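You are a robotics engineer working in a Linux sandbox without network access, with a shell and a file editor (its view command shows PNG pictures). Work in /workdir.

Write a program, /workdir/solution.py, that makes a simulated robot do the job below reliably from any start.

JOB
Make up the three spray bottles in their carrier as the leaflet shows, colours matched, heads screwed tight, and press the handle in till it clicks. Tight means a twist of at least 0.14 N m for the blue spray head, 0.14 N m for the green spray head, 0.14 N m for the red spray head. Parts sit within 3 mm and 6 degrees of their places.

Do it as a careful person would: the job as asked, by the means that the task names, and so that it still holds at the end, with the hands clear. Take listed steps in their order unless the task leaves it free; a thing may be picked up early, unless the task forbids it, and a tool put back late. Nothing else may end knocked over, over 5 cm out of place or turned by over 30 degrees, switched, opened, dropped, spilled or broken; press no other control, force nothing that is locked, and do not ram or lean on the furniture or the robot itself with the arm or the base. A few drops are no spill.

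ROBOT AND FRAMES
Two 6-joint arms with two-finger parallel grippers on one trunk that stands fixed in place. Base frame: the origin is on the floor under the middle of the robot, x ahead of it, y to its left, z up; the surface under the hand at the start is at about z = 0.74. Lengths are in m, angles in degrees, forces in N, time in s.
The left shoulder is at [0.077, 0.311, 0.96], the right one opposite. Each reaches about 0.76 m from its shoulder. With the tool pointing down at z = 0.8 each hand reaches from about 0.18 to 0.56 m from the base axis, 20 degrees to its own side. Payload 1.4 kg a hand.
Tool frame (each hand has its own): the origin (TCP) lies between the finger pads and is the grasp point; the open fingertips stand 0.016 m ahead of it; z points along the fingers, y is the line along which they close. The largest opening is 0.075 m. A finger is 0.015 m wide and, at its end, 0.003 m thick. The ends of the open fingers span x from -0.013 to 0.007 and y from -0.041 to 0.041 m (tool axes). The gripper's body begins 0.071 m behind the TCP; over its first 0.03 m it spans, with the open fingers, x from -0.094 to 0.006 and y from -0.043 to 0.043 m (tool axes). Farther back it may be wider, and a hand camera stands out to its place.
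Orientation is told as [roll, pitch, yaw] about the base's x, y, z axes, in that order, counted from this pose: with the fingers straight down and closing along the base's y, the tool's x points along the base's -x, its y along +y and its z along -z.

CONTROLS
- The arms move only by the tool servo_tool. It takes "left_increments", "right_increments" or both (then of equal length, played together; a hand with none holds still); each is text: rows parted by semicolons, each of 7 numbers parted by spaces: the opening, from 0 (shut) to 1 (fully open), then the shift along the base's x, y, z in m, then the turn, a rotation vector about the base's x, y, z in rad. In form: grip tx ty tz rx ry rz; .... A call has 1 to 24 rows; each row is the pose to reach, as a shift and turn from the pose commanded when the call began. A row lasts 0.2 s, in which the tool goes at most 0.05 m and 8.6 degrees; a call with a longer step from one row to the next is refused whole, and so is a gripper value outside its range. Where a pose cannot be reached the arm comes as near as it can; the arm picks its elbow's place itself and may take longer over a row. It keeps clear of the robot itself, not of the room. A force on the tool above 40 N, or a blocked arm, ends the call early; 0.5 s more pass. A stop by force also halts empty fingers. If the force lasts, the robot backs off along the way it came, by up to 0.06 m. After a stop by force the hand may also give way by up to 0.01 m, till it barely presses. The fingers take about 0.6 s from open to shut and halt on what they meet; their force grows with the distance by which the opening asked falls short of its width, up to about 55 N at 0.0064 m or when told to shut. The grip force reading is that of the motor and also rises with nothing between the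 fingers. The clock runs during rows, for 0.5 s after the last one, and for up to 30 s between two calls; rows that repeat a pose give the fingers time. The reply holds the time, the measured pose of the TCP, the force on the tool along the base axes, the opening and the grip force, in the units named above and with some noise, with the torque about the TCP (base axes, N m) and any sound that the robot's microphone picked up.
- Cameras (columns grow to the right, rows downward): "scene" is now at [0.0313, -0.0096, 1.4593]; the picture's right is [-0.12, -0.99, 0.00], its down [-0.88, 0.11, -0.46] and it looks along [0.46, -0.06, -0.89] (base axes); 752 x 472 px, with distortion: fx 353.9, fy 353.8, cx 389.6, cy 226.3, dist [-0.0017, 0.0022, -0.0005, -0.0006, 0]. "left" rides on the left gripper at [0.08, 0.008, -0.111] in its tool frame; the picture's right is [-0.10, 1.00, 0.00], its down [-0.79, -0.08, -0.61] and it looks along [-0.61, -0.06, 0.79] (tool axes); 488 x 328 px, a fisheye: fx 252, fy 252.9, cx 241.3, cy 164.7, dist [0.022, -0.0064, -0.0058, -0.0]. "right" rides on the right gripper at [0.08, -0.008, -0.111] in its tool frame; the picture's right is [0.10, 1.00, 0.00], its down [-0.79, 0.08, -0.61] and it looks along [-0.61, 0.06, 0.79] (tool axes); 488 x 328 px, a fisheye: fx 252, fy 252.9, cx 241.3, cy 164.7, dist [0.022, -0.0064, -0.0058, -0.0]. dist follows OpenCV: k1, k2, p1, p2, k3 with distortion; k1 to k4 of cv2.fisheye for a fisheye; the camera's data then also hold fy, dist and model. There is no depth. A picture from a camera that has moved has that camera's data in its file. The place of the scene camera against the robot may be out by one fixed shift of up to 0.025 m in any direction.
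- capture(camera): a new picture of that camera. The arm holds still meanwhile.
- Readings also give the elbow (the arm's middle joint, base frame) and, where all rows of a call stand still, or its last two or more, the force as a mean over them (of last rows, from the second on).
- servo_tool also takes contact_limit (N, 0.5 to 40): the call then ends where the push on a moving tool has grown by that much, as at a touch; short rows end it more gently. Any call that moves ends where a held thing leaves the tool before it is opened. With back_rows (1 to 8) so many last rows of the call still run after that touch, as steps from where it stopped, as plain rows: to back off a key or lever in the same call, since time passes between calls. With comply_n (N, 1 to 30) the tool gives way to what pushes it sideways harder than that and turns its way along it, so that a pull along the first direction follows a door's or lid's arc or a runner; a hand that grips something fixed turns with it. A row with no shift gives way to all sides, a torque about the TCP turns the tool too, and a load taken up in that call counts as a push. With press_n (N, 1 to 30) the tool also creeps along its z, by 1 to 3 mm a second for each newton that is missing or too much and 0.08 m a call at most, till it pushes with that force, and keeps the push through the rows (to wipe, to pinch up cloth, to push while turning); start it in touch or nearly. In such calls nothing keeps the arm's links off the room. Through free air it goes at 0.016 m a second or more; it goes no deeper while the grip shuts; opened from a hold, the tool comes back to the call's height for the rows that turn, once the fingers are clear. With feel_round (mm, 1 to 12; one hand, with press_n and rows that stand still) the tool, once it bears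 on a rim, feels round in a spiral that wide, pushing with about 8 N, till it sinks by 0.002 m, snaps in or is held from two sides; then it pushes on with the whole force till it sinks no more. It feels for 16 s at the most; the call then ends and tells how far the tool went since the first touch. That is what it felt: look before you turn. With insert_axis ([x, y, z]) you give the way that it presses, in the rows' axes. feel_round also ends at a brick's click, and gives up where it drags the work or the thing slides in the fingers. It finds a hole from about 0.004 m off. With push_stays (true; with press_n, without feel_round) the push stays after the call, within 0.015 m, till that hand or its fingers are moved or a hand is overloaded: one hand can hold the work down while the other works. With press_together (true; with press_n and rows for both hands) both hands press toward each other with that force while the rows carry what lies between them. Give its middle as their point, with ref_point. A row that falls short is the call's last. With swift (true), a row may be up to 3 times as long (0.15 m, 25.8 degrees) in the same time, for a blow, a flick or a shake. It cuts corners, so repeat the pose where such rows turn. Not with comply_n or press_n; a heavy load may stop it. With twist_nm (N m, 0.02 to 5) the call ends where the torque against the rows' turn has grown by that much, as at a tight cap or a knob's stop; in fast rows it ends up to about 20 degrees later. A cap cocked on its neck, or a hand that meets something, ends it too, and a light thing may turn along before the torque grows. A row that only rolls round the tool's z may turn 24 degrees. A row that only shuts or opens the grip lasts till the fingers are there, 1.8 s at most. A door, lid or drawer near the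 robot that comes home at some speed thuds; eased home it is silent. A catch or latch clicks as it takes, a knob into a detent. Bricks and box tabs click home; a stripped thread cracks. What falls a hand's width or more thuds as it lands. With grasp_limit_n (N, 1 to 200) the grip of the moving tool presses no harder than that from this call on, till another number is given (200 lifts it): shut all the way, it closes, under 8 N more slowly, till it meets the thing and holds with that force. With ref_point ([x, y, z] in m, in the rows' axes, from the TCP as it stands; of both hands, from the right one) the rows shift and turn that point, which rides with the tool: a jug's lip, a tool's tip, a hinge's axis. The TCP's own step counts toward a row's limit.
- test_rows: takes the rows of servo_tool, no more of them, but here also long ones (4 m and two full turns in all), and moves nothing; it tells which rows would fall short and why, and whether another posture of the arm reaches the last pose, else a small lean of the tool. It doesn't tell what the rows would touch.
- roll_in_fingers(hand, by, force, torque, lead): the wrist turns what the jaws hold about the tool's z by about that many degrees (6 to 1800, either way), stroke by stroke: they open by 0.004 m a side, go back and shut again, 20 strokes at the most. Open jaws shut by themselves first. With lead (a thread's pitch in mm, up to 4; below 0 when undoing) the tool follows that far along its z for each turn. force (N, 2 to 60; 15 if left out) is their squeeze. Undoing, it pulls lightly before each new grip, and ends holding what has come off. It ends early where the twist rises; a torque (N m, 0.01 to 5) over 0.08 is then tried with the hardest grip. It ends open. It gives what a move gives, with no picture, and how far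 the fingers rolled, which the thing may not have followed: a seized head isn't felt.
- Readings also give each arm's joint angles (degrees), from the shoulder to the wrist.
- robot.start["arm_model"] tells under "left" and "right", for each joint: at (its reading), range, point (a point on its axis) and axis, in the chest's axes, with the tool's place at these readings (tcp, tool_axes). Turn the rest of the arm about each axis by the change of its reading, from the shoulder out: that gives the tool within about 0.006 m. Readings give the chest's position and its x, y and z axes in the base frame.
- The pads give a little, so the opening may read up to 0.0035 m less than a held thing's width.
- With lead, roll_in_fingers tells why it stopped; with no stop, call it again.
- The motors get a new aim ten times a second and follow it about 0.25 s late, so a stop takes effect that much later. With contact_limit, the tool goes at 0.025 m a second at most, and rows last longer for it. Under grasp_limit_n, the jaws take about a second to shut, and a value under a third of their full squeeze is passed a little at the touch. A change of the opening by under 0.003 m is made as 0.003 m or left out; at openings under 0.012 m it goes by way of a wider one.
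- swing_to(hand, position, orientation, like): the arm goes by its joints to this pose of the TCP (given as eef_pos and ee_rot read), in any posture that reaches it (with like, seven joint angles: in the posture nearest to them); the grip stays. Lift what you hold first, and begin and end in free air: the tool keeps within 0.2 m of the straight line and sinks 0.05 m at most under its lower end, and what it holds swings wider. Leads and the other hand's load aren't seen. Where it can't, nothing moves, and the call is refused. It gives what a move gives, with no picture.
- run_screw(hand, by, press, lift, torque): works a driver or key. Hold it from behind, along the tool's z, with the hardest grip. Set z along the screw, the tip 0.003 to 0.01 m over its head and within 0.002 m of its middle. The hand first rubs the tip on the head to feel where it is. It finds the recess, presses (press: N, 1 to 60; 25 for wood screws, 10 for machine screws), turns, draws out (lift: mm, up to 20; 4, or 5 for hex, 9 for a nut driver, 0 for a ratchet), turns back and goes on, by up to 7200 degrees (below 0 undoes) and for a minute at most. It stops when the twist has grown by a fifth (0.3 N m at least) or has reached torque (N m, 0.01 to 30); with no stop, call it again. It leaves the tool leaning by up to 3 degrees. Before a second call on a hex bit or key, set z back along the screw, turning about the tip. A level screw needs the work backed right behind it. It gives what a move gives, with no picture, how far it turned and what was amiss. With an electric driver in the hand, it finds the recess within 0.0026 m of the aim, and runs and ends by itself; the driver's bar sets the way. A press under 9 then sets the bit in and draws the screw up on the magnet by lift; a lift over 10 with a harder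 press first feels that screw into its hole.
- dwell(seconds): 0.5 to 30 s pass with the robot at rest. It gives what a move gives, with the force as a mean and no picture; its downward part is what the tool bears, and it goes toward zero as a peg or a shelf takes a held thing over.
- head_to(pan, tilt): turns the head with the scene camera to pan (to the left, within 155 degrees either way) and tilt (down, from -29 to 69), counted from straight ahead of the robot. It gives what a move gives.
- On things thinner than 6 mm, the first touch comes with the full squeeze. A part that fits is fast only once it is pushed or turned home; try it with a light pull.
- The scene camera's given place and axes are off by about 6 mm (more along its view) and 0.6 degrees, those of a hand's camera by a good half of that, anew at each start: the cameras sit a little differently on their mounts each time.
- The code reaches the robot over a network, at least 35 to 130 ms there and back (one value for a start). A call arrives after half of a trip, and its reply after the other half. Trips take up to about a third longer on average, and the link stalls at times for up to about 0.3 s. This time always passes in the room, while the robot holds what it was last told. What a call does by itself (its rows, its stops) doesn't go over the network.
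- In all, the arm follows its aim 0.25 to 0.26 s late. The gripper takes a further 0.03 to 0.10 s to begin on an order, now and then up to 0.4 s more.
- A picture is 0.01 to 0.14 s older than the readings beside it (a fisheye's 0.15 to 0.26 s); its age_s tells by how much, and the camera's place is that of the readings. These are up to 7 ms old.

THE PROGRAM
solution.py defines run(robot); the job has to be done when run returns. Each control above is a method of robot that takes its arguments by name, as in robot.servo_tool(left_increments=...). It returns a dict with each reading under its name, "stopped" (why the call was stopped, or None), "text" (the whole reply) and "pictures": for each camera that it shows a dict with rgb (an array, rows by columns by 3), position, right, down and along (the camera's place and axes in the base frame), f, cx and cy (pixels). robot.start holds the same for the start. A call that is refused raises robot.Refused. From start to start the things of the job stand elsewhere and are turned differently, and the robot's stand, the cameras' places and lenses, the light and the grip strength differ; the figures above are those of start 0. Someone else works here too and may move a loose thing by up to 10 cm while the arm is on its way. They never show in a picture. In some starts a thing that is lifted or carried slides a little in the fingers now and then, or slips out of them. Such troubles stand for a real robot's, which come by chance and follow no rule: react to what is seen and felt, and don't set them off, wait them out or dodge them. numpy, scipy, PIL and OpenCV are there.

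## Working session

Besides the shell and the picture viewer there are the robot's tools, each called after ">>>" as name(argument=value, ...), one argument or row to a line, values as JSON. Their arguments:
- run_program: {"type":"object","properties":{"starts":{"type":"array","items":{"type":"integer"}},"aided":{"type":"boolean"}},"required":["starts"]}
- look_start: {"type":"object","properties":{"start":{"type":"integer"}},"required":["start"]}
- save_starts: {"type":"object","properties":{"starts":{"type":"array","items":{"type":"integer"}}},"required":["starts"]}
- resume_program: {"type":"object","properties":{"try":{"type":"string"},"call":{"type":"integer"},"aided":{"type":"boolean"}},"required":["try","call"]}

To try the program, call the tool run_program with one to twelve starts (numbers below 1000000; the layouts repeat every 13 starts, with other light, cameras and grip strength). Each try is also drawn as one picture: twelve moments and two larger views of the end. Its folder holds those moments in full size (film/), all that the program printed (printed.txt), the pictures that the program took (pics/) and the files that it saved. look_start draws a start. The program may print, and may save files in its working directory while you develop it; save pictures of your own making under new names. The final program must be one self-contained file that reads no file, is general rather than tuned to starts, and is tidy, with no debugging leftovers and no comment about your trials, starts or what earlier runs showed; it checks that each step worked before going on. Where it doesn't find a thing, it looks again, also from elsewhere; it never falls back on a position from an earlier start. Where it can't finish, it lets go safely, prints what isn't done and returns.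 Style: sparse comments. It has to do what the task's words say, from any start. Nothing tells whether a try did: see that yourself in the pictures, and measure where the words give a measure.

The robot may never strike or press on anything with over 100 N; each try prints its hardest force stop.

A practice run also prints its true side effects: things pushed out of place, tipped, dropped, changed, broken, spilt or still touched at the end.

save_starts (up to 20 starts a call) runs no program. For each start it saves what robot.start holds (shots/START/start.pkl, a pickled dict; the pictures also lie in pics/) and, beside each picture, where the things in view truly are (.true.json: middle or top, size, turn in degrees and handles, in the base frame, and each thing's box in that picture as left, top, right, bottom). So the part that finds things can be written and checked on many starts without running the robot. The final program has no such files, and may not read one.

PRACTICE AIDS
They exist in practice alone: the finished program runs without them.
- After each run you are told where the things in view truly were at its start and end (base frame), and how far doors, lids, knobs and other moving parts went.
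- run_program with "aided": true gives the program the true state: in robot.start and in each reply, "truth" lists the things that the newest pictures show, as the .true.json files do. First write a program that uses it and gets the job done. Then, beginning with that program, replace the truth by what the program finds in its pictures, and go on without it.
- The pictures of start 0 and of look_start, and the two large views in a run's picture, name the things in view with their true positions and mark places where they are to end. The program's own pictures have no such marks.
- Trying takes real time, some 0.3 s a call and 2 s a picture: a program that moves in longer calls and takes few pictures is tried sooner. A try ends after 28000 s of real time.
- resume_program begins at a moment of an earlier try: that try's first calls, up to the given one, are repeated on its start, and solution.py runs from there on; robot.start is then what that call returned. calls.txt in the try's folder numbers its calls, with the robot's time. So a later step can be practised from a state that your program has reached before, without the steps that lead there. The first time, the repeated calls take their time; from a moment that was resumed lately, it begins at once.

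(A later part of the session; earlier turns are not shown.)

```bash
cd /workdir/dev/src; cat 10_geometry.py 20_shapes.py 30_arms.py
```

```text
"""Makes up three spray bottles in their carrier with two arms and three cameras.

Poses are 4x4 matrices in the base frame, lengths in metres, angles in degrees.
"""
import math
from itertools import product

import cv2
import numpy as np
from scipy.sparse.csgraph import dijkstra
from scipy.spatial import ConvexHull
from scipy.spatial.distance import cdist
from scipy.spatial.transform import Rotation

MM = 1e-3
DEG = math.pi / 180


class Trouble(Exception):
    """A step did not work; the caller may look again and retry."""


# ---------------------------------------------------------------- geometry

def turn(axis, angle):
    angle = np.asarray(angle, float) * DEG
    out = np.zeros(angle.shape + (4, 4))
    i, j = (axis + 1) % 3, (axis + 2) % 3
    out[..., axis, axis] = out[..., 3, 3] = 1
    out[..., i, i] = out[..., j, j] = np.cos(angle)
    out[..., j, i] = np.sin(angle)
    out[..., i, j] = -out[..., j, i]
    return out


def rx(angle):
    return turn(0, angle)


def ry(angle):
    return turn(1, angle)


def rz(angle):
    return turn(2, angle)


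def shift(x=0.0, y=0.0, z=0.0):
    x, y, z = np.broadcast_arrays(x, y, z)
    out = np.zeros(x.shape + (4, 4)) + np.eye(4)
    out[..., 0, 3], out[..., 1, 3], out[..., 2, 3] = x, y, z
    return out


def inv(pose):
    out = np.zeros_like(pose)
    out[..., :3, :3] = np.swapaxes(pose[..., :3, :3], -1, -2)
    out[..., :3, 3:] = -out[..., :3, :3] @ pose[..., :3, 3:]
    out[..., 3, 3] = 1
    return out


def apply(pose, points):
    return points @ np.swapaxes(pose[..., :3, :3], -1, -2) + pose[..., None, :3, 3]


def pose_of(twist):
    out = np.eye(4)
    out[:3, :3] = cv2.Rodrigues(np.array(twist[3:], float))[0]
    out[:3, 3] = twist[:3]
    return out


def twist_of(pose):
    return np.concatenate([pose[..., :3, 3], Rotation.from_matrix(pose[..., :3, :3]).as_rotvec()], -1)


def spread(lengths, angles):
    """Standard deviations of a pose, given in mm and degrees."""
    return np.r_[np.ones(3) * lengths * MM, np.ones(3) * angles * DEG]


def norm(vectors):
    return np.sqrt((vectors * vectors).sum(-1))


def unit(vectors):
    return vectors / (norm(vectors)[..., None] + 1e-12)


def wrap(angle):
    return (angle + 180) % 360 - 180


def bearing(vector):
    return np.arctan2(vector[..., 1], vector[..., 0]) / DEG


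def lean(pose):
    return math.acos(np.clip(pose[2, 2], -1, 1)) / DEG


def grid(*values):
    return np.array(list(product(*values)), float).T


DOWN = ry(180)


# ---------------------------------------------------------------- shapes of the things, in mm

RED, GREEN, BLUE, DARK, GREY, WHITE, BEIGE, UNKNOWN = range(8)
COLOURS = {RED: 'red', GREEN: 'green', BLUE: 'blue'}


def lathe(*profile, at=(0, 0), sides=24):
    """Corners of a round piece from (radius, height) pairs."""
    angle = np.arange(sides) * 2 * math.pi / sides
    ring = np.c_[np.cos(angle), np.sin(angle)] / (1 - (math.pi / sides) ** 2 / 6)
    return np.vstack([np.c_[ring * radius + at, np.full(sides, z)] for radius, z in profile])


def slab(*profile):
    """Corners of a piece that is symmetric in y from (x, z, width) triples."""
    return np.array([(x, side * width / 2, z) for x, z, width in profile for side in (-1, 1)])


def loft(*sections):
    """Corners of a piece along x from (x, bottom, top, width, corner radius) sections."""
    angles = np.array([11, 45, 79]) * DEG
    return np.array([(x, side * (width / 2 - radius + radius * math.cos(a)), z + up * radius * (math.sin(a) - 1))
                     for x, bottom, top, width, radius in sections
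                     for side, (z, up), a in product((-1, 1), ((bottom, -1), (top, 1)), angles)])


def box(xs, ys, zs):
    return grid(xs, ys, zs).T


class Shape:
    """A union of shaded convex pieces: its planes serve collisions and rays, its edges serve vision."""

    def __init__(self, *pieces, step=3.0):
        planes, edges, self.starts = [], [], []
        for shade, corners in pieces:
            corners = np.asarray(corners, float) * MM
            hull = ConvexHull(corners)
            bounds = np.r_[np.c_[np.eye(3), -corners.max(0)], np.c_[-np.eye(3), corners.min(0)]]
            self.starts.append(sum(map(len, planes)))
            planes.append(np.unique(np.r_[hull.equations, bounds].round(6) + 0.0, axis=0))
            normals = hull.equations[:, :3]
            for face, k in product(range(len(normals)), range(3)):
                other = hull.neighbors[face, k]
                a, b = corners[np.delete(hull.simplices[face], k)]
                if other > face and normals[face] @ normals[other] < 1 - 1e-7:
                    count = max(1, round(norm(b - a) / MM / step))
                    rest = np.r_[(b - a) / count, normals[face], normals[other], shade]
                    edges += [np.r_[a + (b - a) * (i + .5) / count, rest] for i in range(count)]
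        self.planes = np.vstack(planes).astype(np.float32)
        self.shades = np.array([shade for shade, _ in pieces])
        self.points, self.along, self.face_a, self.face_b, shades = np.hsplit(np.array(edges), [3, 6, 9, 12])
        self.edge_shades = shades[:, 0].astype(int)
        vertices = np.vstack([corners for _, corners in pieces]) * MM
        self.corners = box(*zip(vertices.min(0), vertices.max(0)))
        self.centre = self.corners.mean(0)
        self.radius = norm(vertices - self.centre).max()
        self.skin = self.points[np.unique(np.floor(self.points / .009), axis=0, return_index=True)[1]]

    def distance(self, points):
        """A lower bound of the signed distance."""
        heights = self.planes[:, :3] @ points.T.astype(np.float32) + self.planes[:, 3:]
        return np.maximum.reduceat(heights, self.starts).min(0)

    def cast(self, eye, rays):
        """For each ray, the multiple of it at which it meets the shape, and the shade there."""
        slope = self.planes[:, :3] @ rays.T.astype(np.float32)
        slope[slope == 0] = 1e-12
        cross = -(self.planes[:, :3] @ eye.astype(np.float32) + self.planes[:, 3])[:, None] / slope
        enter = np.maximum.reduceat(np.where(slope < 0, cross, -np.inf), self.starts)
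        leave = np.minimum.reduceat(np.where(slope > 0, cross, np.inf), self.starts)
        enter[(enter > leave) | (leave < 0)] = np.inf
        return enter.min(0), self.shades[enter.argmin(0)]


def tube_pieces(z=0):
    return [(WHITE, lathe((3, z), (3, z + 112), sides=12)), (DARK, lathe((4.8, z + 112), (8.6, z + 117), (9.3, z + 122))),
            (DARK, lathe((12, z + 122), (12, z + 124.4))), (DARK, lathe((6.2, z + 124.4), (6.2, z + 137)))]


def bottle_shape(colour, with_tube=False):
    top = tube_pieces(11)[2:] if with_tube else [(GREY, lathe((10, 132.7), (10, 132.75)))]
    return Shape((WHITE, lathe((25.4, 0), (25.9, 13.4))), (colour, lathe((26, 13.4), (26, 89.2))),
                 (WHITE, lathe((25.9, 89.2), (25.9, 93.5), (21.6, 104.8))), (WHITE, lathe((13, 104.8), (13, 132.7))), *top)


def ring_shape(colour):
    outer, inner = (lathe((radius, 0), (radius, 11)).reshape(2, 24, 3) for radius in (19.9, 14.7))
    sectors = (np.hstack([outer[:, [i - 2, i - 1, i]], inner[:, [i - 2, i]]]).reshape(-1, 3) for i in range(0, 24, 2))
    return Shape(*((colour, corners) for corners in sectors))


def head_shape(colour):
    """The nozzle points along x; the origin is the middle of the collar's rim."""
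    waist = (12.3, 29.2)
    return Shape((colour, lathe((16.9, 0), (16.7, 16.2), waist)),
                 (colour, np.r_[lathe(waist), slab((-22.3, 44.5, 14.2), (19.4, 46.3, 12.1), (-5, 47, 23.3))]),
                 (colour, loft((-31, 50, 62.7, 18, 3.6), (-20, 42.8, 64.6, 23.2, 5.5), (-.6, 41.6, 65.6, 22.6, 7.3),
                               (39.4, 45.3, 64.7, 17.2, 4.8))),
                 (WHITE, loft((39.4, 46.6, 63.6, 16.2, 3.5), (50.3, 46.6, 63.6, 16.2, 3.5))),
                 (WHITE, slab((20.7, 45, 11.4), (33.1, 45, 11.4), (28.1, 22, 11.4), (35.8, 22, 11.4))),
                 (WHITE, slab((28.1, 22, 11.4), (35.8, 22, 11.4), (38.3, .4, 11.4), (42.6, 2.4, 11.4))))


OTHER_FACE = shift(z=.011) @ rx(180)
TUBE = Shape(*tube_pieces())
HANDLE = Shape((DARK, lathe((7.1, 0), (7.1, 205))),
               (DARK, lathe((9.3, -41.5), (10.8, -39.5), (10.8, 39.5), (9.3, 41.5))[:, ::-1] + [0, 0, 210]))
WELLS = {RED: rz(-30) @ shift(.058, 0, .005), GREEN: rz(-150) @ shift(.058, 0, .005), BLUE: rz(90) @ shift(.058, 0, .005)}
CARRIER = Shape((GREY, lathe((97, 0), (97, 38), (95, 39.9), sides=48)), (DARK, lathe((7.2, 39.9), (7.2, 40))),
                *((colour, lathe((34.6, 39.9), (34.6, 40), at=well[:2, 3] / MM, sides=48)) for colour, well in WELLS.items()))

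# The bench's frame lies on the middle of its board; x points to the leaflet.
BOARD_TOP = .749
FIXTURES = {
    'board': [(BEIGE, box((-260, 260), (-390, 390), (-9, 0)))],
    'tube stand': [(WHITE, box((-25, 25), (165, 340), (0, 45)))],
    'handle stand': [(WHITE, box((-49, 41), (-265, -175), (0, 30)))],
    'rack': [(WHITE, box((-185, -115), (-365, -145), (0, 8)))]
    + [(WHITE, lathe((10.5, 8), (10.5, 20), at=(-150, y), sides=12)) for y in (-330, -255, -180)],
    'leaflet': [(UNKNOWN, slab((68, 0, 420), (165, 266, 420), (175, 266, 420), (200, 0, 420)) + [0, 30, 0])],
    'feeder': [(UNKNOWN, box((-5, 130), (435, 565), (-9, 70)))]}
BENCH = Shape(*(piece for pieces in FIXTURES.values() for piece in pieces), step=6)
SURROUNDINGS = {
    'table': box((-1000, 1000), (-1500, 1500), (-200, -9)),
    'wall': box((350, 900), (-1500, 1500), (-9, 900)),
    'left clutter': box((-250, 200), (620, 1500), (-9, 60)),
    'right clutter': box((-250, 200), (-1500, -620), (-9, 60)),
    'left leaflet': slab((60, 0, 800), (160, 300, 800), (300, 300, 800), (300, 0, 800)) + [0, 1080, 0],
    'right leaflet': slab((60, 0, 800), (160, 300, 800), (300, 300, 800), (300, 0, 800)) - [0, 1080, 0]}
FLOORS = ('board', 'table')
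TUBE_PLACES = [shift(0, y, .005) for y in (.19, .25, .31)]
HANDLE_PLACE = shift(-.005, -.22, .005) @ rz(90)
TRUNK = Shape((UNKNOWN, lathe((50, 700), (50, 1380), sides=8)), (UNKNOWN, box((-200, 130), (-400, 400), (700, 890))), step=500)


class Thing:
    def __init__(self, name, kind, shape, colour=None, pose=None):
        self.name, self.kind, self.shape, self.colour, self.pose = name, kind, shape, colour, pose
        self.seat = None
        self.riders = []

    @property
    def centre(self):
        return apply(self.pose, self.shape.centre)[0]

    def move(self, pose):
        for rider in self.riders:
            rider.move(pose @ inv(self.pose) @ rider.pose)
        self.pose = pose


# ---------------------------------------------------------------- arms

JOINT_LOW = np.array([-148, -88, 2, -88, 2, -118.])
JOINT_HIGH = np.array([173, 118, 175, 88, 178, 118.])
UPPER_ARM, FOREARM, ELBOW_BEND = .264, math.hypot(.245, .06), math.atan2(.06, .245)
WRIST_TO_TCP = shift(.044, 0, .1663)
LINK_MASSES = ((1, 1.4, (0, 0, .132)), (2, 1.0, (.1225, 0, .03)), (3, .45, (0, 0, -.037)),
               (4, .4, (0, 0, -.02)), (5, .75, (-.036, 0, -.0863)))
SAG = np.array([0, .032, -.007, .381, .206, 0])  # degrees per N m that the readings miss
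STIFFNESS = np.array([280, 280, 280, 14, 12, 12.]) * DEG
FRICTION = np.array([.04, .12, .1, .27, .3, .29])
FULL_OPENING = .075


def finger_balls():
    balls = []
    for z, low, high, thick, count in ((14.5, -6, 7, 3, 3), (10, -9.5, 7.5, 3.6, 4), (5, -13, 8, 4.4, 4),
                                       (0, -17, 8, 5, 5), (-6, -23, 8, 6.5, 5), (-13, -29, 9, 9, 5),
                                       (-21, -37, 9, 11.5, 5), (-30, -47, 10, 16, 4), (-41, -60, 10, 22, 4),
                                       (-53, -82, 10, 29, 4), (-64, -98, 10, 33, 4)):
        balls += [(x, thick / 2, z, thick / 2) for x in np.linspace(low + thick / 2, high - thick / 2, count)]
    return np.array(balls) * MM


FINGER = finger_balls()
PALM = np.array([(x, y, -80, 18) for x in (-82, -58, -32, -7) for y in (-31, 0, 31)]
                + [(-44, 0, z, 36) for z in (-105, -135, -165, -190)]
                + [(20, 0, -90, 12), (40, 0, -100, 12), (60, 0, -110, 13), (89, 0, -122, 18)]
                + [(89 + x, y, z - 122, 10) for x, z in ((1, 9), (9, -1), (-1, -9), (-9, 1)) for y in (-13, 13)]) * MM
LINK_BALLS = {3: np.array([(0, 0, 0, 45), (0, 0, -40, 42), (42, 0, -74, 36), (35, 0, -30, 36)]) * MM,
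              2: np.array([(x, 0, 60 * min(1, x / 60), 42) for x in (0, 40, 80, 120, 160, 200)]) * MM,
              1: np.array([(0, 0, z, 45) for z in (60, 110, 160, 210)]) * MM}


HAND = np.vstack([FINGER, FINGER * [1, -1, 1, 1], PALM])
JAW_SIDE = np.r_[np.ones(len(FINGER)), -np.ones(len(FINGER)), np.zeros(len(PALM))]


def hand_balls(opening):
    """Balls (x, y, z, radius) that fill the gripper."""
    return HAND + np.asarray(opening)[..., None, None] * JAW_SIDE[:, None] * [0, .5, 0, 0]


def moved(pose, balls):
    centres = apply(pose, balls[..., :3])
    return np.concatenate([centres, np.broadcast_to(balls[..., 3:], centres.shape[:-1] + (1,))], -1)


def read_pose(reply, side):
    pose = shift(*reply[side + '_eef_pos'])
    pose[:3, :3] = Rotation.from_euler('xyz', reply[side + '_ee_rot'], degrees=True).as_matrix()
    return pose @ DOWN


def picture_pose(picture):
    pose = shift(*picture['position'])
    pose[:3, :3] = Rotation.from_matrix(np.c_[picture['right'], picture['down'], picture['along']]).as_matrix()
    return pose


class Arm:
    """Kinematics of one arm. Joint values are the true ones unless they are called readings."""

    ERRORS = np.r_[.3, .5, .5, 4, 4, 4, np.full(3, .02), spread(5, .4)]

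    def __init__(self, side, start):
        self.side, self.sign = side, 1 if side == 'right' else -1
        self.base = np.array([.06, -.3 * self.sign, .96])
        self.errors = np.zeros(15)  # joint offsets, shift of the base, camera mount
        self.given_mount = inv(read_pose(start, side)) @ picture_pose(start['pictures'][side])
        self.command = read_pose(start, side)
        self.opening = start[side + '_opening']
        self.jaws = self.opening
        self.held, self.hold = None, None  # the thing in the fingers and its pose in the tool's frame
        self.grasp = None
        self.lag = np.zeros(6)
        self.way = np.zeros(6)
        self.update(start)

    def update(self, reply):
        self.readings = self.solve(read_pose(reply, self.side), self.base)
        self.opening = reply[self.side + '_opening']
        self.force = np.array(reply.get(self.side + '_mean force', reply[self.side + '_force']))
        self.torque = np.array(reply[self.side + '_ft_torque'])

    def links(self, q, base=None):
        q = np.moveaxis(q, -1, 0)
        steps = (shift(*(self.base + self.errors[6:9] if base is None else base)) @ rz(self.sign * q[0]),
                 shift(.02) @ ry(q[1]), shift(z=UPPER_ARM) @ ry(q[2] - 90), shift(.245, 0, .06) @ ry(q[3] - 90),
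                 shift(z=-.074) @ rx(-self.sign * (q[4] - 90)), rz(-self.sign * q[5]) @ DOWN @ WRIST_TO_TCP)
        frames = [steps[0]]
        for step in steps[1:]:
            frames.append(frames[-1] @ step)
        return frames

    def tool(self, q):
        return self.links(q)[5]

    def solve(self, pose, base=None):
        """Joint values for tool poses; not a number where the arm is too short."""
        wrist = pose @ inv(WRIST_TO_TCP)
        place = wrist[..., :3, 3] - (self.base + self.errors[6:9] if base is None else base)
        heading = bearing(place)
        m = rz(-heading) @ wrist @ DOWN
        pitch = np.arctan2(m[..., 0, 2], m[..., 2, 2])
        out = np.hypot(place[..., 0], place[..., 1]) - .02 + .074 * np.sin(pitch)
        up = place[..., 2] + .074 * np.cos(pitch)
        with np.errstate(invalid='ignore'):
            elbow = np.arccos((out ** 2 + up ** 2 - UPPER_ARM ** 2 - FOREARM ** 2) / (2 * UPPER_ARM * FOREARM))
        q1 = np.arctan2(out, up) - np.arctan2(FOREARM * np.sin(elbow), UPPER_ARM + FOREARM * np.cos(elbow))
        q2 = elbow + ELBOW_BEND
        q4 = math.pi / 2 + self.sign * np.arcsin(np.clip(m[..., 1, 2], -1, 1))
        q5 = -self.sign * np.arctan2(m[..., 1, 0], m[..., 1, 1])
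        return np.stack([self.sign * heading * DEG, q1, q2, pitch + math.pi - q1 - q2, q4, q5], -1) / DEG

    def freedom(self, q):
        """Degrees left to the nearest joint limit, awkward wrist or straight elbow."""
        readings = q - self.errors[:6]
        low = np.maximum(JOINT_LOW, [-75, -88, 27, -88, 15, -118])
        high = np.minimum(JOINT_HIGH, [100, 118, 175, 88, 165, 118])
        return np.nan_to_num(np.minimum(readings - low, high - readings).min(-1), nan=-99)

    def axes(self, q):
        frames = self.links(q)
        ways = [frames[0][:3, 2] * self.sign, frames[1][:3, 1], frames[2][:3, 1], frames[3][:3, 1],
                frames[4][:3, 0] * -self.sign, frames[5][:3, 2] * self.sign]
        return np.array(ways), np.array([frames[i][:3, 3] for i in (0, 1, 2, 3, 4, 4)]), frames

    def levers(self, q, point):
        """Joint torques for each unit of force and of torque at a point of the tool."""
        ways, places, frames = self.axes(q)
        return np.c_[np.cross(ways, apply(frames[5], point) - places), ways]

    def sag(self, q):
        ways, places, frames = self.axes(q)
        torque = np.zeros(6)
        for link, mass, centre in LINK_MASSES:
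            lever = apply(frames[link], np.array(centre)) - places
            torque += 9.81 * mass * (lever[:, 0] * ways[:, 1] - lever[:, 1] * ways[:, 0]) * (np.arange(6) <= link)
        return SAG * torque

    def true_joints(self, readings):
        return readings + self.errors[:6] + self.sag(readings)

    def readings_for(self, q):
        return q - self.errors[:6] - self.sag(q - self.errors[:6])

    @property
    def q(self):
        return self.true_joints(self.readings)

    @property
    def pose(self):
        return self.tool(self.q)

    @property
    def mount(self):
        return self.given_mount @ pose_of(self.errors[9:])

    def picture_readings(self, picture):
        return self.solve(picture_pose(picture) @ inv(self.given_mount), self.base)

    def balls(self, q, opening):
        frames = self.links(q)
        return np.concatenate([moved(frames[5], hand_balls(opening))]
                              + [moved(frames[link], balls) for link, balls in LINK_BALLS.items()], -2)
```

```bash
cd /workdir/dev/src; cat 40_vision.py 50_planning.py
```

```text
# ---------------------------------------------------------------- vision

LIGHT, YELLOW = 3, 4
CHANNELS = np.array([[1, -.5, -.5], [-.5, 1, -.5], [-.5, -.5, 1], [.3, .4, .3], [.7, .3, -1]], np.float32)
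HAND_VIEW_NOISE, OTHER_VIEW_NOISE, SCENE_VIEW_NOISE = spread(.5, .12), spread(1.8, .25), spread(2.5, .3)


def contrast(inside, outside):
    """The channel that tells two shades apart, and its sign (0 if it may go either way)."""
    if inside in COLOURS or outside in COLOURS:
        return (inside, 1) if inside in COLOURS else (outside, -1)
    if min(inside, outside) <= GREY:
        return LIGHT, -1 if inside < outside else 1
    if BEIGE in (inside, outside):
        return YELLOW, 1 if inside == BEIGE else -1
    return LIGHT, 0


CONTRAST = np.array([[contrast(a, b) for b in range(8)] for a in range(8)])


class View:
    """A picture, the pose of its camera, and what of the robot stands in it."""

    def __init__(self, picture, pose, noise, balls):
        self.picture, self.pose, self.noise = picture, pose, noise
        self.rgb = np.ascontiguousarray(picture['rgb'])
        self.height, self.width = self.rgb.shape[:2]
        self.focal = np.array([picture['f'], picture.get('fy', picture['f'])])
        self.middle = np.array([picture['cx'], picture['cy']])
        self.fisheye = picture.get('model') == 'fisheye'
        self.dist = np.array(picture.get('dist', np.zeros(5)), float)
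        self.level = max(40.0, np.percentile(self.rgb[::8, ::8, 1], 80))
        self.soft = self.soft_masks()
        self.robot = np.full((self.height, self.width), 9, np.float32)
        local = apply(inv(pose), balls[:, :3])
        depth = norm(local)
        pixels = self.project(local)
        for i in np.argsort(-depth):
            if local[i, 2] > balls[i, 3] * .8 and depth[i] > .045 and abs(pixels[i]).max() < 3000:
                radius = self.focal[0] * (balls[i, 3] + .002) / (depth[i] if self.fisheye else local[i, 2])
                cv2.circle(self.robot, tuple(map(int, pixels[i].round())), int(radius * 1.1 + 1), float(depth[i]), -1)

    def soft_masks(self):
        """Per channel, a picture in which a clear step of that channel is one of 100."""
        image = cv2.GaussianBlur(self.rgb.astype(np.float32), (0, 0), .6)
        bright = image[::6, ::6].reshape(-1, 3)
        bright = bright[(bright.min(1) > .6 * bright.max(1)) & (bright[:, 1] > .6 * self.level)]
        if len(bright) > 50:
            image *= (np.median(bright / bright[:, 1:2], 0) / [1.04, 1, .93]) ** -.7
        r, g, b = cv2.split(image + .06 * self.level)
        masks = [np.clip(((r - g - abs(g - b)) / r - .17) / .17, 0, 1), np.clip(((g - np.maximum(r, b)) / g - .08) / .13, 0, 1),
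                 np.clip(((b - np.maximum(r, g)) / b - .11) / .15, 0, 1), np.log((r + g + b) / 3 / self.level) / .35,
                 np.clip((r - b) / r, -.05, .32) / .1]
        return (np.stack(masks) * 100).astype(np.int16)

    def project(self, local):
        k = self.dist
        if self.fisheye:
            radius = np.hypot(local[:, 0], local[:, 1]) + 1e-12
            angle = np.arctan2(radius, local[:, 2])
            s = np.minimum(angle, 1.3) ** 2
            flat = local[:, :2] * (angle * (1 + s * (k[0] + s * (k[1] + s * (k[2] + s * k[3])))) / radius)[:, None]
        else:
            flat = local[:, :2] / np.maximum(local[:, 2:], 1e-3)
            s = np.minimum((flat * flat).sum(1), 3)[:, None]
            flat = flat * (1 + s * (k[0] + s * (k[1] + s * k[4])) + 2 * (flat @ k[[3, 2]])[:, None]) + s * k[[3, 2]]
        return flat * self.focal + self.middle

    def pixels(self, points):
        return self.project(apply(inv(self.pose), points))

    def ray(self, pixel):
        flat = (pixel - self.middle) / self.focal
        for _ in range(4):
            angle = norm(flat) + 1e-12
            local = np.r_[flat * math.sin(angle) / angle, math.cos(angle)] if self.fisheye else np.r_[flat, 1]
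            flat = flat + (pixel - self.project(local[None])[0]) / self.focal
        return self.pose[:3, :3] @ unit(local)

    def shows(self, pixels, depth, border=3):
        inside = ((pixels > border) & (pixels < [self.width - border - 1, self.height - border - 1])).all(1)
        u, v = np.where(inside[:, None], pixels, 0).round().astype(int).T
        return inside & (self.robot[v, u] > depth + .004)


def first_hits(eye, rays, scene):
    """Where each ray first meets one of the (shape, pose) pairs, and the shade there."""
    reach, shade = np.full(len(rays), np.inf), np.full(len(rays), UNKNOWN)
    ways = unit(rays)
    for shape, pose in scene:
        to_centre = pose[:3, :3] @ shape.centre + pose[:3, 3] - eye
        near = np.flatnonzero(to_centre @ to_centre - np.maximum(ways @ to_centre, 0) ** 2 < shape.radius ** 2)
        if len(near):
            hit, tone = shape.cast((eye - pose[:3, 3]) @ pose[:3, :3], rays[near] @ pose[:3, :3])
            shade[near] = np.where(hit < reach[near], tone, shade[near])
            reach[near] = np.minimum(hit, reach[near])
    return reach, shade


class Outline:
    """Samples along the edges that a posed shape should show in a view."""

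    def __init__(self, view, shape, pose, others, camera=None):
        camera = view.pose if camera is None else camera
        eye = camera[:3, 3]
        sight = shape.points - (eye - pose[:3, 3]) @ pose[:3, :3]
        on = np.flatnonzero((shape.face_a * sight).sum(1) * (shape.face_b * sight).sum(1) < 0)
        out = np.cross(shape.along[on], unit(sight[on]))
        length = norm(out)
        out = unit(out) * np.sign((out * (shape.face_a[on] + shape.face_b[on])).sum(1))[:, None] @ pose[:3, :3].T
        points, shade = apply(pose, shape.points[on]), shape.edge_shades[on]
        depth = norm(points - eye)
        rays = points + out * .0008 - eye
        reach, behind = first_hits(eye, rays, [(shape, pose)])
        own = np.flatnonzero(((reach - 1) * depth > -.002) & (behind != shade))
        points, out, shade, depth, length = points[own], out[own], shade[own], depth[own], length[own]
        other_reach, other = first_hits(eye, rays[own], others)
        behind = np.where(other_reach < reach[own], other, behind[own])
        to_camera = inv(camera)
        pixels = view.project(apply(to_camera, points))
        step = (view.project(apply(to_camera, points + out * MM)) - pixels) / MM
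        scale = norm(step) + 1e-9
        weight = np.minimum(length * scale / 2, 1.5) * np.where(shade == WHITE, .5, 1)
        seen = view.shows(pixels, depth) & ((other_reach - 1) * depth > -.008) & (behind != shade)
        self.total = weight.sum() + 1e-9
        self.points, self.out, self.pixels, self.scale = points[seen], out[seen], pixels[seen], scale[seen]
        self.normal, self.weight = step[seen] / self.scale[:, None], weight[seen]
        self.channel, self.sign = CONTRAST[shade[seen], behind[seen]].T
        self.view, self.share = view, self.weight.sum() / self.total

    def match(self, radius=0.0):
        """How well the edges stand in the picture (0 to 1) at the best pixel shift within radius (m)."""
        if len(self.weight) < 6:
            return 0.0, np.zeros(2)
        view, scale = self.view, np.median(self.scale)
        pitch = max(1.0, radius * scale / 11)
        span = np.arange(-int(radius * scale / pitch), int(radius * scale / pitch) + 1) * pitch
        shifts = np.stack(np.meshgrid(span, span), -1).reshape(-1, 2).round()
        shifts = shifts[norm(shifts) <= radius * scale + 1]
        some = slice(None, None, 1 + len(self.weight) // 90 if radius else 1)
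        gap = self.normal[some] * max(1.5, .0015 * scale, pitch * .8)
        offsets = (shifts @ [1, view.width]).astype(int)[:, None] + self.channel[some] * view.width * view.height
        inner, outer = (view.soft.take(((self.pixels[some] + side * gap).round() @ [1, view.width]).astype(int) + offsets,
                                       mode='clip') for side in (-1, 1))
        step = np.where(self.sign[some] == 0, 2 * abs(inner - outer), self.sign[some] * (inner - outer))
        scores = np.clip(step / 100, -.5, 1) @ self.weight[some] / self.weight[some].sum()
        best = np.argmax(scores - .02 * norm(shifts) / (radius * scale + 1))
        return scores[best] * self.share / (.25 + .75 * self.share), shifts[best]

    def search(self, window, offset):
        """Distance (px) along each normal to the edge in the picture, and how clear that edge is (0 to 1)."""
        span = np.arange(-window - 1, window + 1.01, .5)
        where = ((self.pixels + offset)[:, None] + self.normal[:, None] * span[:, None]).astype(np.float32)
        colours = cv2.remap(self.view.rgb, where, None, cv2.INTER_LINEAR, borderMode=cv2.BORDER_REPLICATE)
        profile = (colours @ CHANNELS[self.channel][:, :, None])[..., 0]
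        drop = profile[:, :-2] - profile[:, 2:]
        drop = np.where(self.sign[:, None] == 0, abs(drop), drop * self.sign[:, None]) / self.view.level
        rows = np.arange(len(drop))
        peak = 1 + (drop[:, 1:-1] * (1 - .5 * (span[2:-2] / window) ** 2)).argmax(1)
        height = drop[rows, peak]
        around = np.clip(peak[:, None] + np.arange(-3, 4), 0, drop.shape[1] - 1)
        mass = np.maximum(drop[rows[:, None], around] - .5 * height[:, None], 0) + 1e-9
        distance = (span[1:-1][around] * mass).sum(1) / mass.sum(1)
        return distance + self.normal @ offset, np.clip((height - .012) / .06, 0, 1)


class Guess:
    """A pose with its uncertainty, stated in the axes of an anchor frame."""

    def __init__(self, thing, pose, sigma, anchor=None):
        self.thing, self.start, self.sigma = thing, pose, sigma
        self.anchor = shift(*pose[:3, 3]) if anchor is None else anchor
        self.pose, self.covariance, self.score, self.support = pose, np.diag(sigma ** 2), 0.0, 0.0


def lever(outline, frame):
    out = outline.out @ frame[:3, :3]
    return np.c_[out, np.cross(apply(inv(frame), outline.points), out)] * outline.scale[:, None]


def fit(guesses, views, things, radius=0.0, windows=(5, 4, 3, 2.5, 2, 2), wanted=None):
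    """Moves the guesses till their outlines lie on the edges in the views; radius (m) is for a first coarse shift."""
    fixed = [(t.shape, t.pose) for t in things if t.pose is not None and all(t is not g.thing for g in guesses)]
    sigma = np.concatenate([g.sigma for g in guesses] + [np.r_[view.noise, .25] for view in views])
    state = np.zeros(len(sigma))
    pairs = [(i, j) for i, j in product(range(len(guesses)), range(len(views)))
             if wanted is None or wanted(guesses[i].thing, views[j])]

    def outlines():
        for i, j in pairs:
            first = 6 * len(guesses) + 7 * j
            camera = views[j].pose @ pose_of(state[first:first + 6])
            others = fixed + [(g.thing.shape, g.pose) for g in guesses if g is not guesses[i]]
            outline = Outline(views[j], guesses[i].thing.shape, guesses[i].pose, others, camera)
            if len(outline.weight) > 5:
                yield guesses[i], outline, camera, np.r_[6 * i:6 * i + 6, first:first + 7]

    normal = np.diag(sigma ** -2.0)
    for count, window in enumerate(windows):
        blocks = []
        for guess, outline, camera, index in outlines():
            offset = outline.match(radius)[1] if radius and not count else np.zeros(2)
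            distance, clear = outline.search(window, offset)
            frame = guess.pose @ inv(guess.start) @ guess.anchor
            jacobian = np.c_[lever(outline, frame), -lever(outline, camera), np.ones(len(clear))]
            blocks.append((index, jacobian, distance - state[index[-1]], clear * outline.weight, offset.any()))
        step = np.zeros(len(sigma))
        for rounds, tolerance in enumerate((window, window / 2.5, window / 4)):
            normal, gradient = np.diag(sigma ** -2.0), -state / sigma ** 2
            for index, jacobian, distance, weight, shifted in blocks:
                miss = (distance - jacobian @ step[index]) * (rounds > 0 or not shifted)
                weighted = jacobian.T * (weight / (1 + (miss / tolerance) ** 2) ** 2 / (.35 * window) ** 2)
                normal[np.ix_(index, index)] += weighted @ jacobian
                gradient[index] += weighted @ distance
            step = np.linalg.solve(normal, gradient)
        state += step
        for i, guess in enumerate(guesses):
            guess.pose = guess.anchor @ pose_of(state[6 * i:6 * i + 6]) @ inv(guess.anchor) @ guess.start
    covariance = np.linalg.inv(normal)
    for i, guess in enumerate(guesses):
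        guess.covariance, guess.score, guess.support = covariance[6 * i:6 * i + 6, 6 * i:6 * i + 6], 0.0, 0.0
    for guess, outline, _, _ in outlines():
        weight = outline.weight.sum()
        guess.score += (outline.match()[0] - guess.score) * weight / (guess.support + weight)
        guess.support += weight
    return guesses


def blobs(view, colour):
    """Middle and radius (px) of each patch of a colour."""
    mask = cv2.morphologyEx((view.soft[colour] > 50).astype(np.uint8), cv2.MORPH_CLOSE, np.ones((3, 3), np.uint8))
    _, _, stats, middles = cv2.connectedComponentsWithStats(mask)
    return [(middle, max(stat[2:4]) / 2, stat[4]) for stat, middle in zip(stats[1:], middles[1:]) if stat[4] >= 10]


def on_level(view, pixel, height):
    ray, eye = view.ray(pixel), view.pose[:3, 3]
    return eye + ray * (height - eye[2]) / min(ray[2], -.02)


YAWS = np.arange(0, 360, 15)
# For each kind: resting poses over the board, the middle of its coloured part, and the leeway in them.
RESTS = {
    'ring': ([np.eye(4)], (0, 0, .0055), spread((20, 20, 3), (9, 9, 1))),
    'bottle': ([np.eye(4), *(shift(z=.022) @ rz(YAWS) @ ry(90))], (0, 0, .048), spread((20, 20, 4), (1.5, 1.5, 10))),
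    'head': ([*(shift(z=.008) @ rz(YAWS)), *(shift(z=.019) @ rz(YAWS) @ rx(97)), *(shift(z=.019) @ rz(YAWS) @ rx(-97))],
             (0, 0, .036), spread((20, 20, 5), (8, 8, 12)))}


def detect(thing, view, things, allowed, keep=3):
    """Guesses, best first, of where a loose coloured part rests in a view."""
    rests, middle, sigma = RESTS[thing.kind]
    others = [(t.shape, t.pose) for t in things if t.pose is not None and t is not thing]
    eye, found = view.pose[:3, 3], []
    for pixel, size, area in blobs(view, thing.colour):
        place = on_level(view, pixel, BOARD_TOP + .02)
        metres = norm(place - eye) / view.focal[0]
        if not allowed(place) or not 6e-5 < area * metres ** 2 < .02:
            continue
        radius = .012 + abs(size * metres - (.02 if thing.kind == 'ring' else .036))
        for rest in rests:
            spot = apply(rest, np.array(middle))[0]
            pose = shift(*(on_level(view, pixel, BOARD_TOP + spot[2]) - spot)) @ rest
            score, offset = Outline(view, thing.shape, pose, others).match(radius)
            place = on_level(view, pixel + offset, BOARD_TOP + spot[2])
            if score > .15 and allowed(place):
                found.append((score, shift(*(place - spot)) @ rest, shift(*place)))
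    found.sort(key=lambda item: -item[0])
    guesses = [fit([Guess(thing, pose, sigma, anchor)], [view], things)[0] for _, pose, anchor in found[:keep]]
    return sorted(guesses, key=lambda guess: -guess.score)


def detect_carrier(carrier, view, things):
    """The carrier, found by its three coloured rims."""
    eye, top = view.pose[:3, 3], BOARD_TOP + .04
    rims = []
    for colour in COLOURS:
        places = [(on_level(view, pixel, top), size) for pixel, size, _ in blobs(view, colour)]
        rims.append([place[:2] for place, size in places if .016 < size * norm(place - eye) / view.focal[0] < .07])
    model = np.array([complex(*WELLS[colour][:2, 3]) for colour in COLOURS])
    found = []
    for a, b in ((0, 1), (1, 2), (2, 0)):
        for first, second in product(rims[a], rims[b]):
            turned = complex(*(second - first)) / (model[b] - model[a])
            if abs(abs(turned) - 1) < .3:
                middle = complex(*(first + second)) / 2 - turned * (model[a] + model[b]) / 2
                scaled = eye + (np.array([middle.real, middle.imag, top]) - eye) / abs(turned) ** .5
                pose = shift(*scaled) @ rz(np.angle(turned, deg=True)) @ shift(z=-.04)
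                found.append((Outline(view, CARRIER, pose, []).match(.012)[0], pose))
    found.sort(key=lambda item: -item[0])
    guesses = [fit([Guess(carrier, pose, spread(30, (5, 5, 10)), pose)], [view], things, .012, (9, 7, 5, 4, 3, 2, 2))[0]
               for _, pose in found[:2]]
    return max(guesses, key=lambda guess: guess.score, default=None)


def detect_bench(view, carrier):
    """The bench's frame, found by the outlines of its board and stands."""
    bench, found = Thing('bench', 'fixture', BENCH), []
    for yaw in range(-60, 61, 3):
        pose = shift(*carrier.pose[:2, 3], BOARD_TOP) @ rz(yaw) @ shift(.11)
        score, offset = Outline(view, BENCH, pose, [(CARRIER, carrier.pose)]).match(.11)
        middle = pose[:3, 3]
        found.append((score, shift(*(on_level(view, view.pixels(middle[None])[0] + offset, BOARD_TOP) - middle)) @ pose))
    found.sort(key=lambda item: -item[0])
    guesses = [fit([Guess(bench, pose, spread((30, 30, 2), (.3, .3, 5)))], [view], [carrier], 0, (12, 10, 8, 6, 4, 3, 2))[0]
               for _, pose in found[:5]]
    return max(guesses, key=lambda guess: guess.score)


def calibrate(sightings, carrier_pose):
    """Fits the arms' errors and the carrier's pose to (arm, readings, camera pose, guess) sightings of the carrier."""
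    arms = list({arm: None for arm, *_ in sightings})
    data = [(arm, readings + arm.sag(readings), inv(camera) @ guess.pose, np.linalg.cholesky(np.linalg.inv(guess.covariance)).T)
            for arm, readings, camera, guess in sightings]

    def adopt(x):
        for i, arm in enumerate(arms):
            arm.errors = x[3 + 15 * i:18 + 15 * i] * Arm.ERRORS
        return carrier_pose @ shift(*x[:2] * .02) @ rz(x[2] * 2)

    def misses(x):
        pose = adopt(x)
        return np.array([root @ twist_of(inv(arm.tool(q + arm.errors[:6]) @ arm.mount @ seen) @ pose)
                         for arm, q, seen, root in data])

    x = np.zeros(3 + 15 * len(arms))
    for tolerance in (300, 60, 20, 8, 5, 5):
        miss = misses(x)
        weight = (1 / np.hypot(1, norm(miss) / tolerance)).repeat(6)
        jacobian = np.array([(misses(x + step) - miss).ravel() * 1e3 * weight for step in np.eye(len(x)) * 1e-3])
        x -= np.linalg.solve(jacobian @ jacobian.T + np.eye(len(x)), jacobian @ (miss.ravel() * weight) + x)
    return norm(misses(x)), adopt(x)


# ---------------------------------------------------------------- clearance and routes

def clearance(balls, things, cap=.03):
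    """The least gap between each set of balls and the things, up to cap."""
    flat = balls.reshape(-1, 4)
    x, y, z, radius = np.ascontiguousarray(flat.T)
    gap, reach = np.full(len(flat), cap), radius + cap
    for thing in things:
        corners = apply(thing.pose, thing.shape.corners)
        low, high = corners.min(0), corners.max(0)
        near = np.flatnonzero((z - reach < high[2]) & (y + reach > low[1]) & (y - reach < high[1])
                              & (x + reach > low[0]) & (x - reach < high[0]))
        for part in np.split(near, range(8000, len(near), 8000)) if len(near) else ():
            distance = thing.shape.distance(apply(inv(thing.pose), flat[part, :3]))
            gap[part] = np.minimum(gap[part], distance - radius[part])
    return gap.reshape(balls.shape[:-1]).min(-1)


def separation(balls, others):
    """The least gap between each set of balls and one other set."""
    flat = balls.reshape((-1,) + balls.shape[-2:])
    gaps = [(cdist(one[:, :3], others[:, :3]) - one[:, 3:] - others[:, 3]).min() for one in flat]
    return np.array(gaps).reshape(balls.shape[:-2])


def skin_balls(thing):
    return np.c_[thing.shape.skin, np.full(len(thing.shape.skin), MM)]


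def travel(a, b):
    return norm((a - b) * [1.3, 1, 1, .7, .7, .5])


def find_route(arm, goal, gap_at, margin):
    """Joint waypoints from where the arm is to goal; gap_at rates joint values."""
    ends = np.array([arm.q, goal])
    end_tools, end_gaps = arm.tool(ends), gap_at(ends)

    def free(path):
        tools = arm.tool(path)[:, None]
        away = norm(tools[..., :3, 3] - end_tools[:, :3, 3]) + .05 * norm(tools[..., :3, 0] - end_tools[:, :3, 0])
        return gap_at(path) >= np.minimum(margin, (np.minimum(end_gaps - .0015, end_gaps * .7) + .15 * away).min(1))

    def passable(a, b):
        return free(np.linspace(a, b, 3 + int(travel(a, b) / 1.3))[1:-1]).all()

    if passable(*ends):
        return ends
    rng = np.random.default_rng(0)
    tools = arm.tool(np.linspace(*ends, 5))
    lifted = [arm.solve(shift(z=up) @ tools @ shift(z=-back)) for up, back in product((0, .04, .09, .15), (0, .04, .1))]
    scattered = ends[0] + rng.random((200, 1)) * (goal - ends[0]) + rng.normal(size=(200, 6)) * [15, 20, 20, 25, 20, 25]
    nodes = np.vstack(lifted[1:] + [np.linspace(*ends, 3) * [1, 0, 0, 0, 1, 1] + PARK * [0, 1, 1, 1, 0, 0], scattered])
    nodes = nodes[arm.freedom(nodes) > 1]
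    nodes = np.vstack([ends, nodes[free(nodes)][:90]])
    lengths = travel(nodes[:, None], nodes) + 5
    lengths[0, 1] = lengths[1, 0] = np.inf
    checked = set()
    for _ in range(400):
        previous = dijkstra(lengths, indices=1, return_predecessors=True)[1]
        if previous[0] < 0:
            break
        chain = [0]
        while chain[-1] != 1:
            chain.append(previous[chain[-1]])
        for a, b in zip(chain, chain[1:]):
            if (a, b) not in checked and not passable(nodes[a], nodes[b]):
                lengths[a, b] = lengths[b, a] = np.inf
                break
            checked.add((a, b))
        else:
            return nodes[chain]
    return None


def rate(arm, tools, opening, things):
    """Cost of tool paths (path, waypoint, 4, 4); infinite where out of reach or in collision."""
    good, q = np.arange(len(tools)), np.zeros(tools.shape[:2] + (6,))
    freedom, gap = np.full(len(tools), 99.0), np.full(len(tools), .02)
    for step in range(tools.shape[1]):
        q[good, step] = arm.solve(tools[good, step])
        freedom[good] = np.minimum(freedom[good], arm.freedom(q[good, step]))
        good = good[freedom[good] > 2.5]
    good = good[(abs(np.diff(q[good], axis=1)) < 60).all((1, 2))]
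    opening = np.broadcast_to(opening, len(tools))
    floors, others = ([t for t in things if (t.name in FLOORS) == floor] for floor in (True, False))
    for step in range(tools.shape[1]):
        for part in np.split(good, range(500, len(good), 500)) if len(good) else ():
            balls = arm.balls(q[part, step], opening[part])
            gap[part] = np.min([gap[part], clearance(balls, others, .02), 4 * clearance(balls, floors, .005)], 0)
        good = good[gap[good] > .001]
    cost = np.full(len(tools), np.inf)
    cost[good] = 4 * np.exp(-gap[good] / .004) + 1.5 * np.exp(-freedom[good] / 8)
    return cost


def viewpoints(arm, target, distances):
    """Joint values from which the hand's camera looks at a point, past the fingertips."""
    yaw, tilt, roll, distance = grid(range(-80, 81, 20), range(-15, 91, 15), range(-90, 91, 45), distances)
    aim = arm.mount[:3, 3] + distance[:, None] * [-math.sin(22 * DEG), 0, math.cos(22 * DEG)]
    q = arm.solve(shift(*target) @ rz(bearing(target - arm.base) + yaw) @ ry(-tilt) @ DOWN @ rz(roll) @ shift(*-aim.T))
    return q[arm.freedom(q) > 6]


def in_sight(point, eyes, scene, balls):
    rays = eyes - point
    offsets = balls[:, :3] - point
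    along = np.clip(unit(rays) @ offsets.T, 0, norm(rays)[:, None])
    past_robot = (norm(offsets) ** 2 - along ** 2 > balls[:, 3] ** 2).all(1)
    return past_robot & (first_hits(point, rays, scene)[0] > 1)


def told(ray):
    """The information that a view along a ray gives on a position."""
    way = unit(ray)
    return (np.eye(3) - way[..., None] * way[..., None, :]) / (norm(ray) ** 2)[..., None, None]


def telling_views(arm, q, carrier_pose, count):
    """Of these joint values, those whose views of the carrier say most about the arm's errors, in a short tour."""
    def seen(errors):
        camera = shift(*errors[6:9]) @ arm.tool(q + errors[:6]) @ arm.mount @ pose_of(errors[9:])
        return inv(camera) @ carrier_pose

    plain = seen(np.zeros(15))
    size = np.maximum(norm(plain[:, :3, 3]) / .25, 1)[:, None, None]
    jacobian = np.stack([twist_of(inv(plain) @ seen(step)) for step in np.diag(Arm.ERRORS) * .01], -1) * 100
    jacobian /= spread(.8, .25)[:, None] * size
    information, chosen = np.eye(15), []
    for _ in range(count):
        totals = information + np.swapaxes(jacobian, 1, 2) @ jacobian
        doubt = np.einsum('nij,ij->n', np.linalg.inv(totals), 1e-3 * np.diag([0] * 9 + [8e3] * 3 + [0] * 3)
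                          + np.einsum('nki,nkj->ij', jacobian, jacobian) / len(q) / 20)
        doubt[chosen] = np.inf
        chosen.append(np.argmin(doubt))
        information = totals[chosen[-1]]
    tour = [arm.q]
    while chosen:
        tour.append(q[chosen.pop(np.argmin(travel(q[chosen], tour[-1])))])
    return tour[1:]
```

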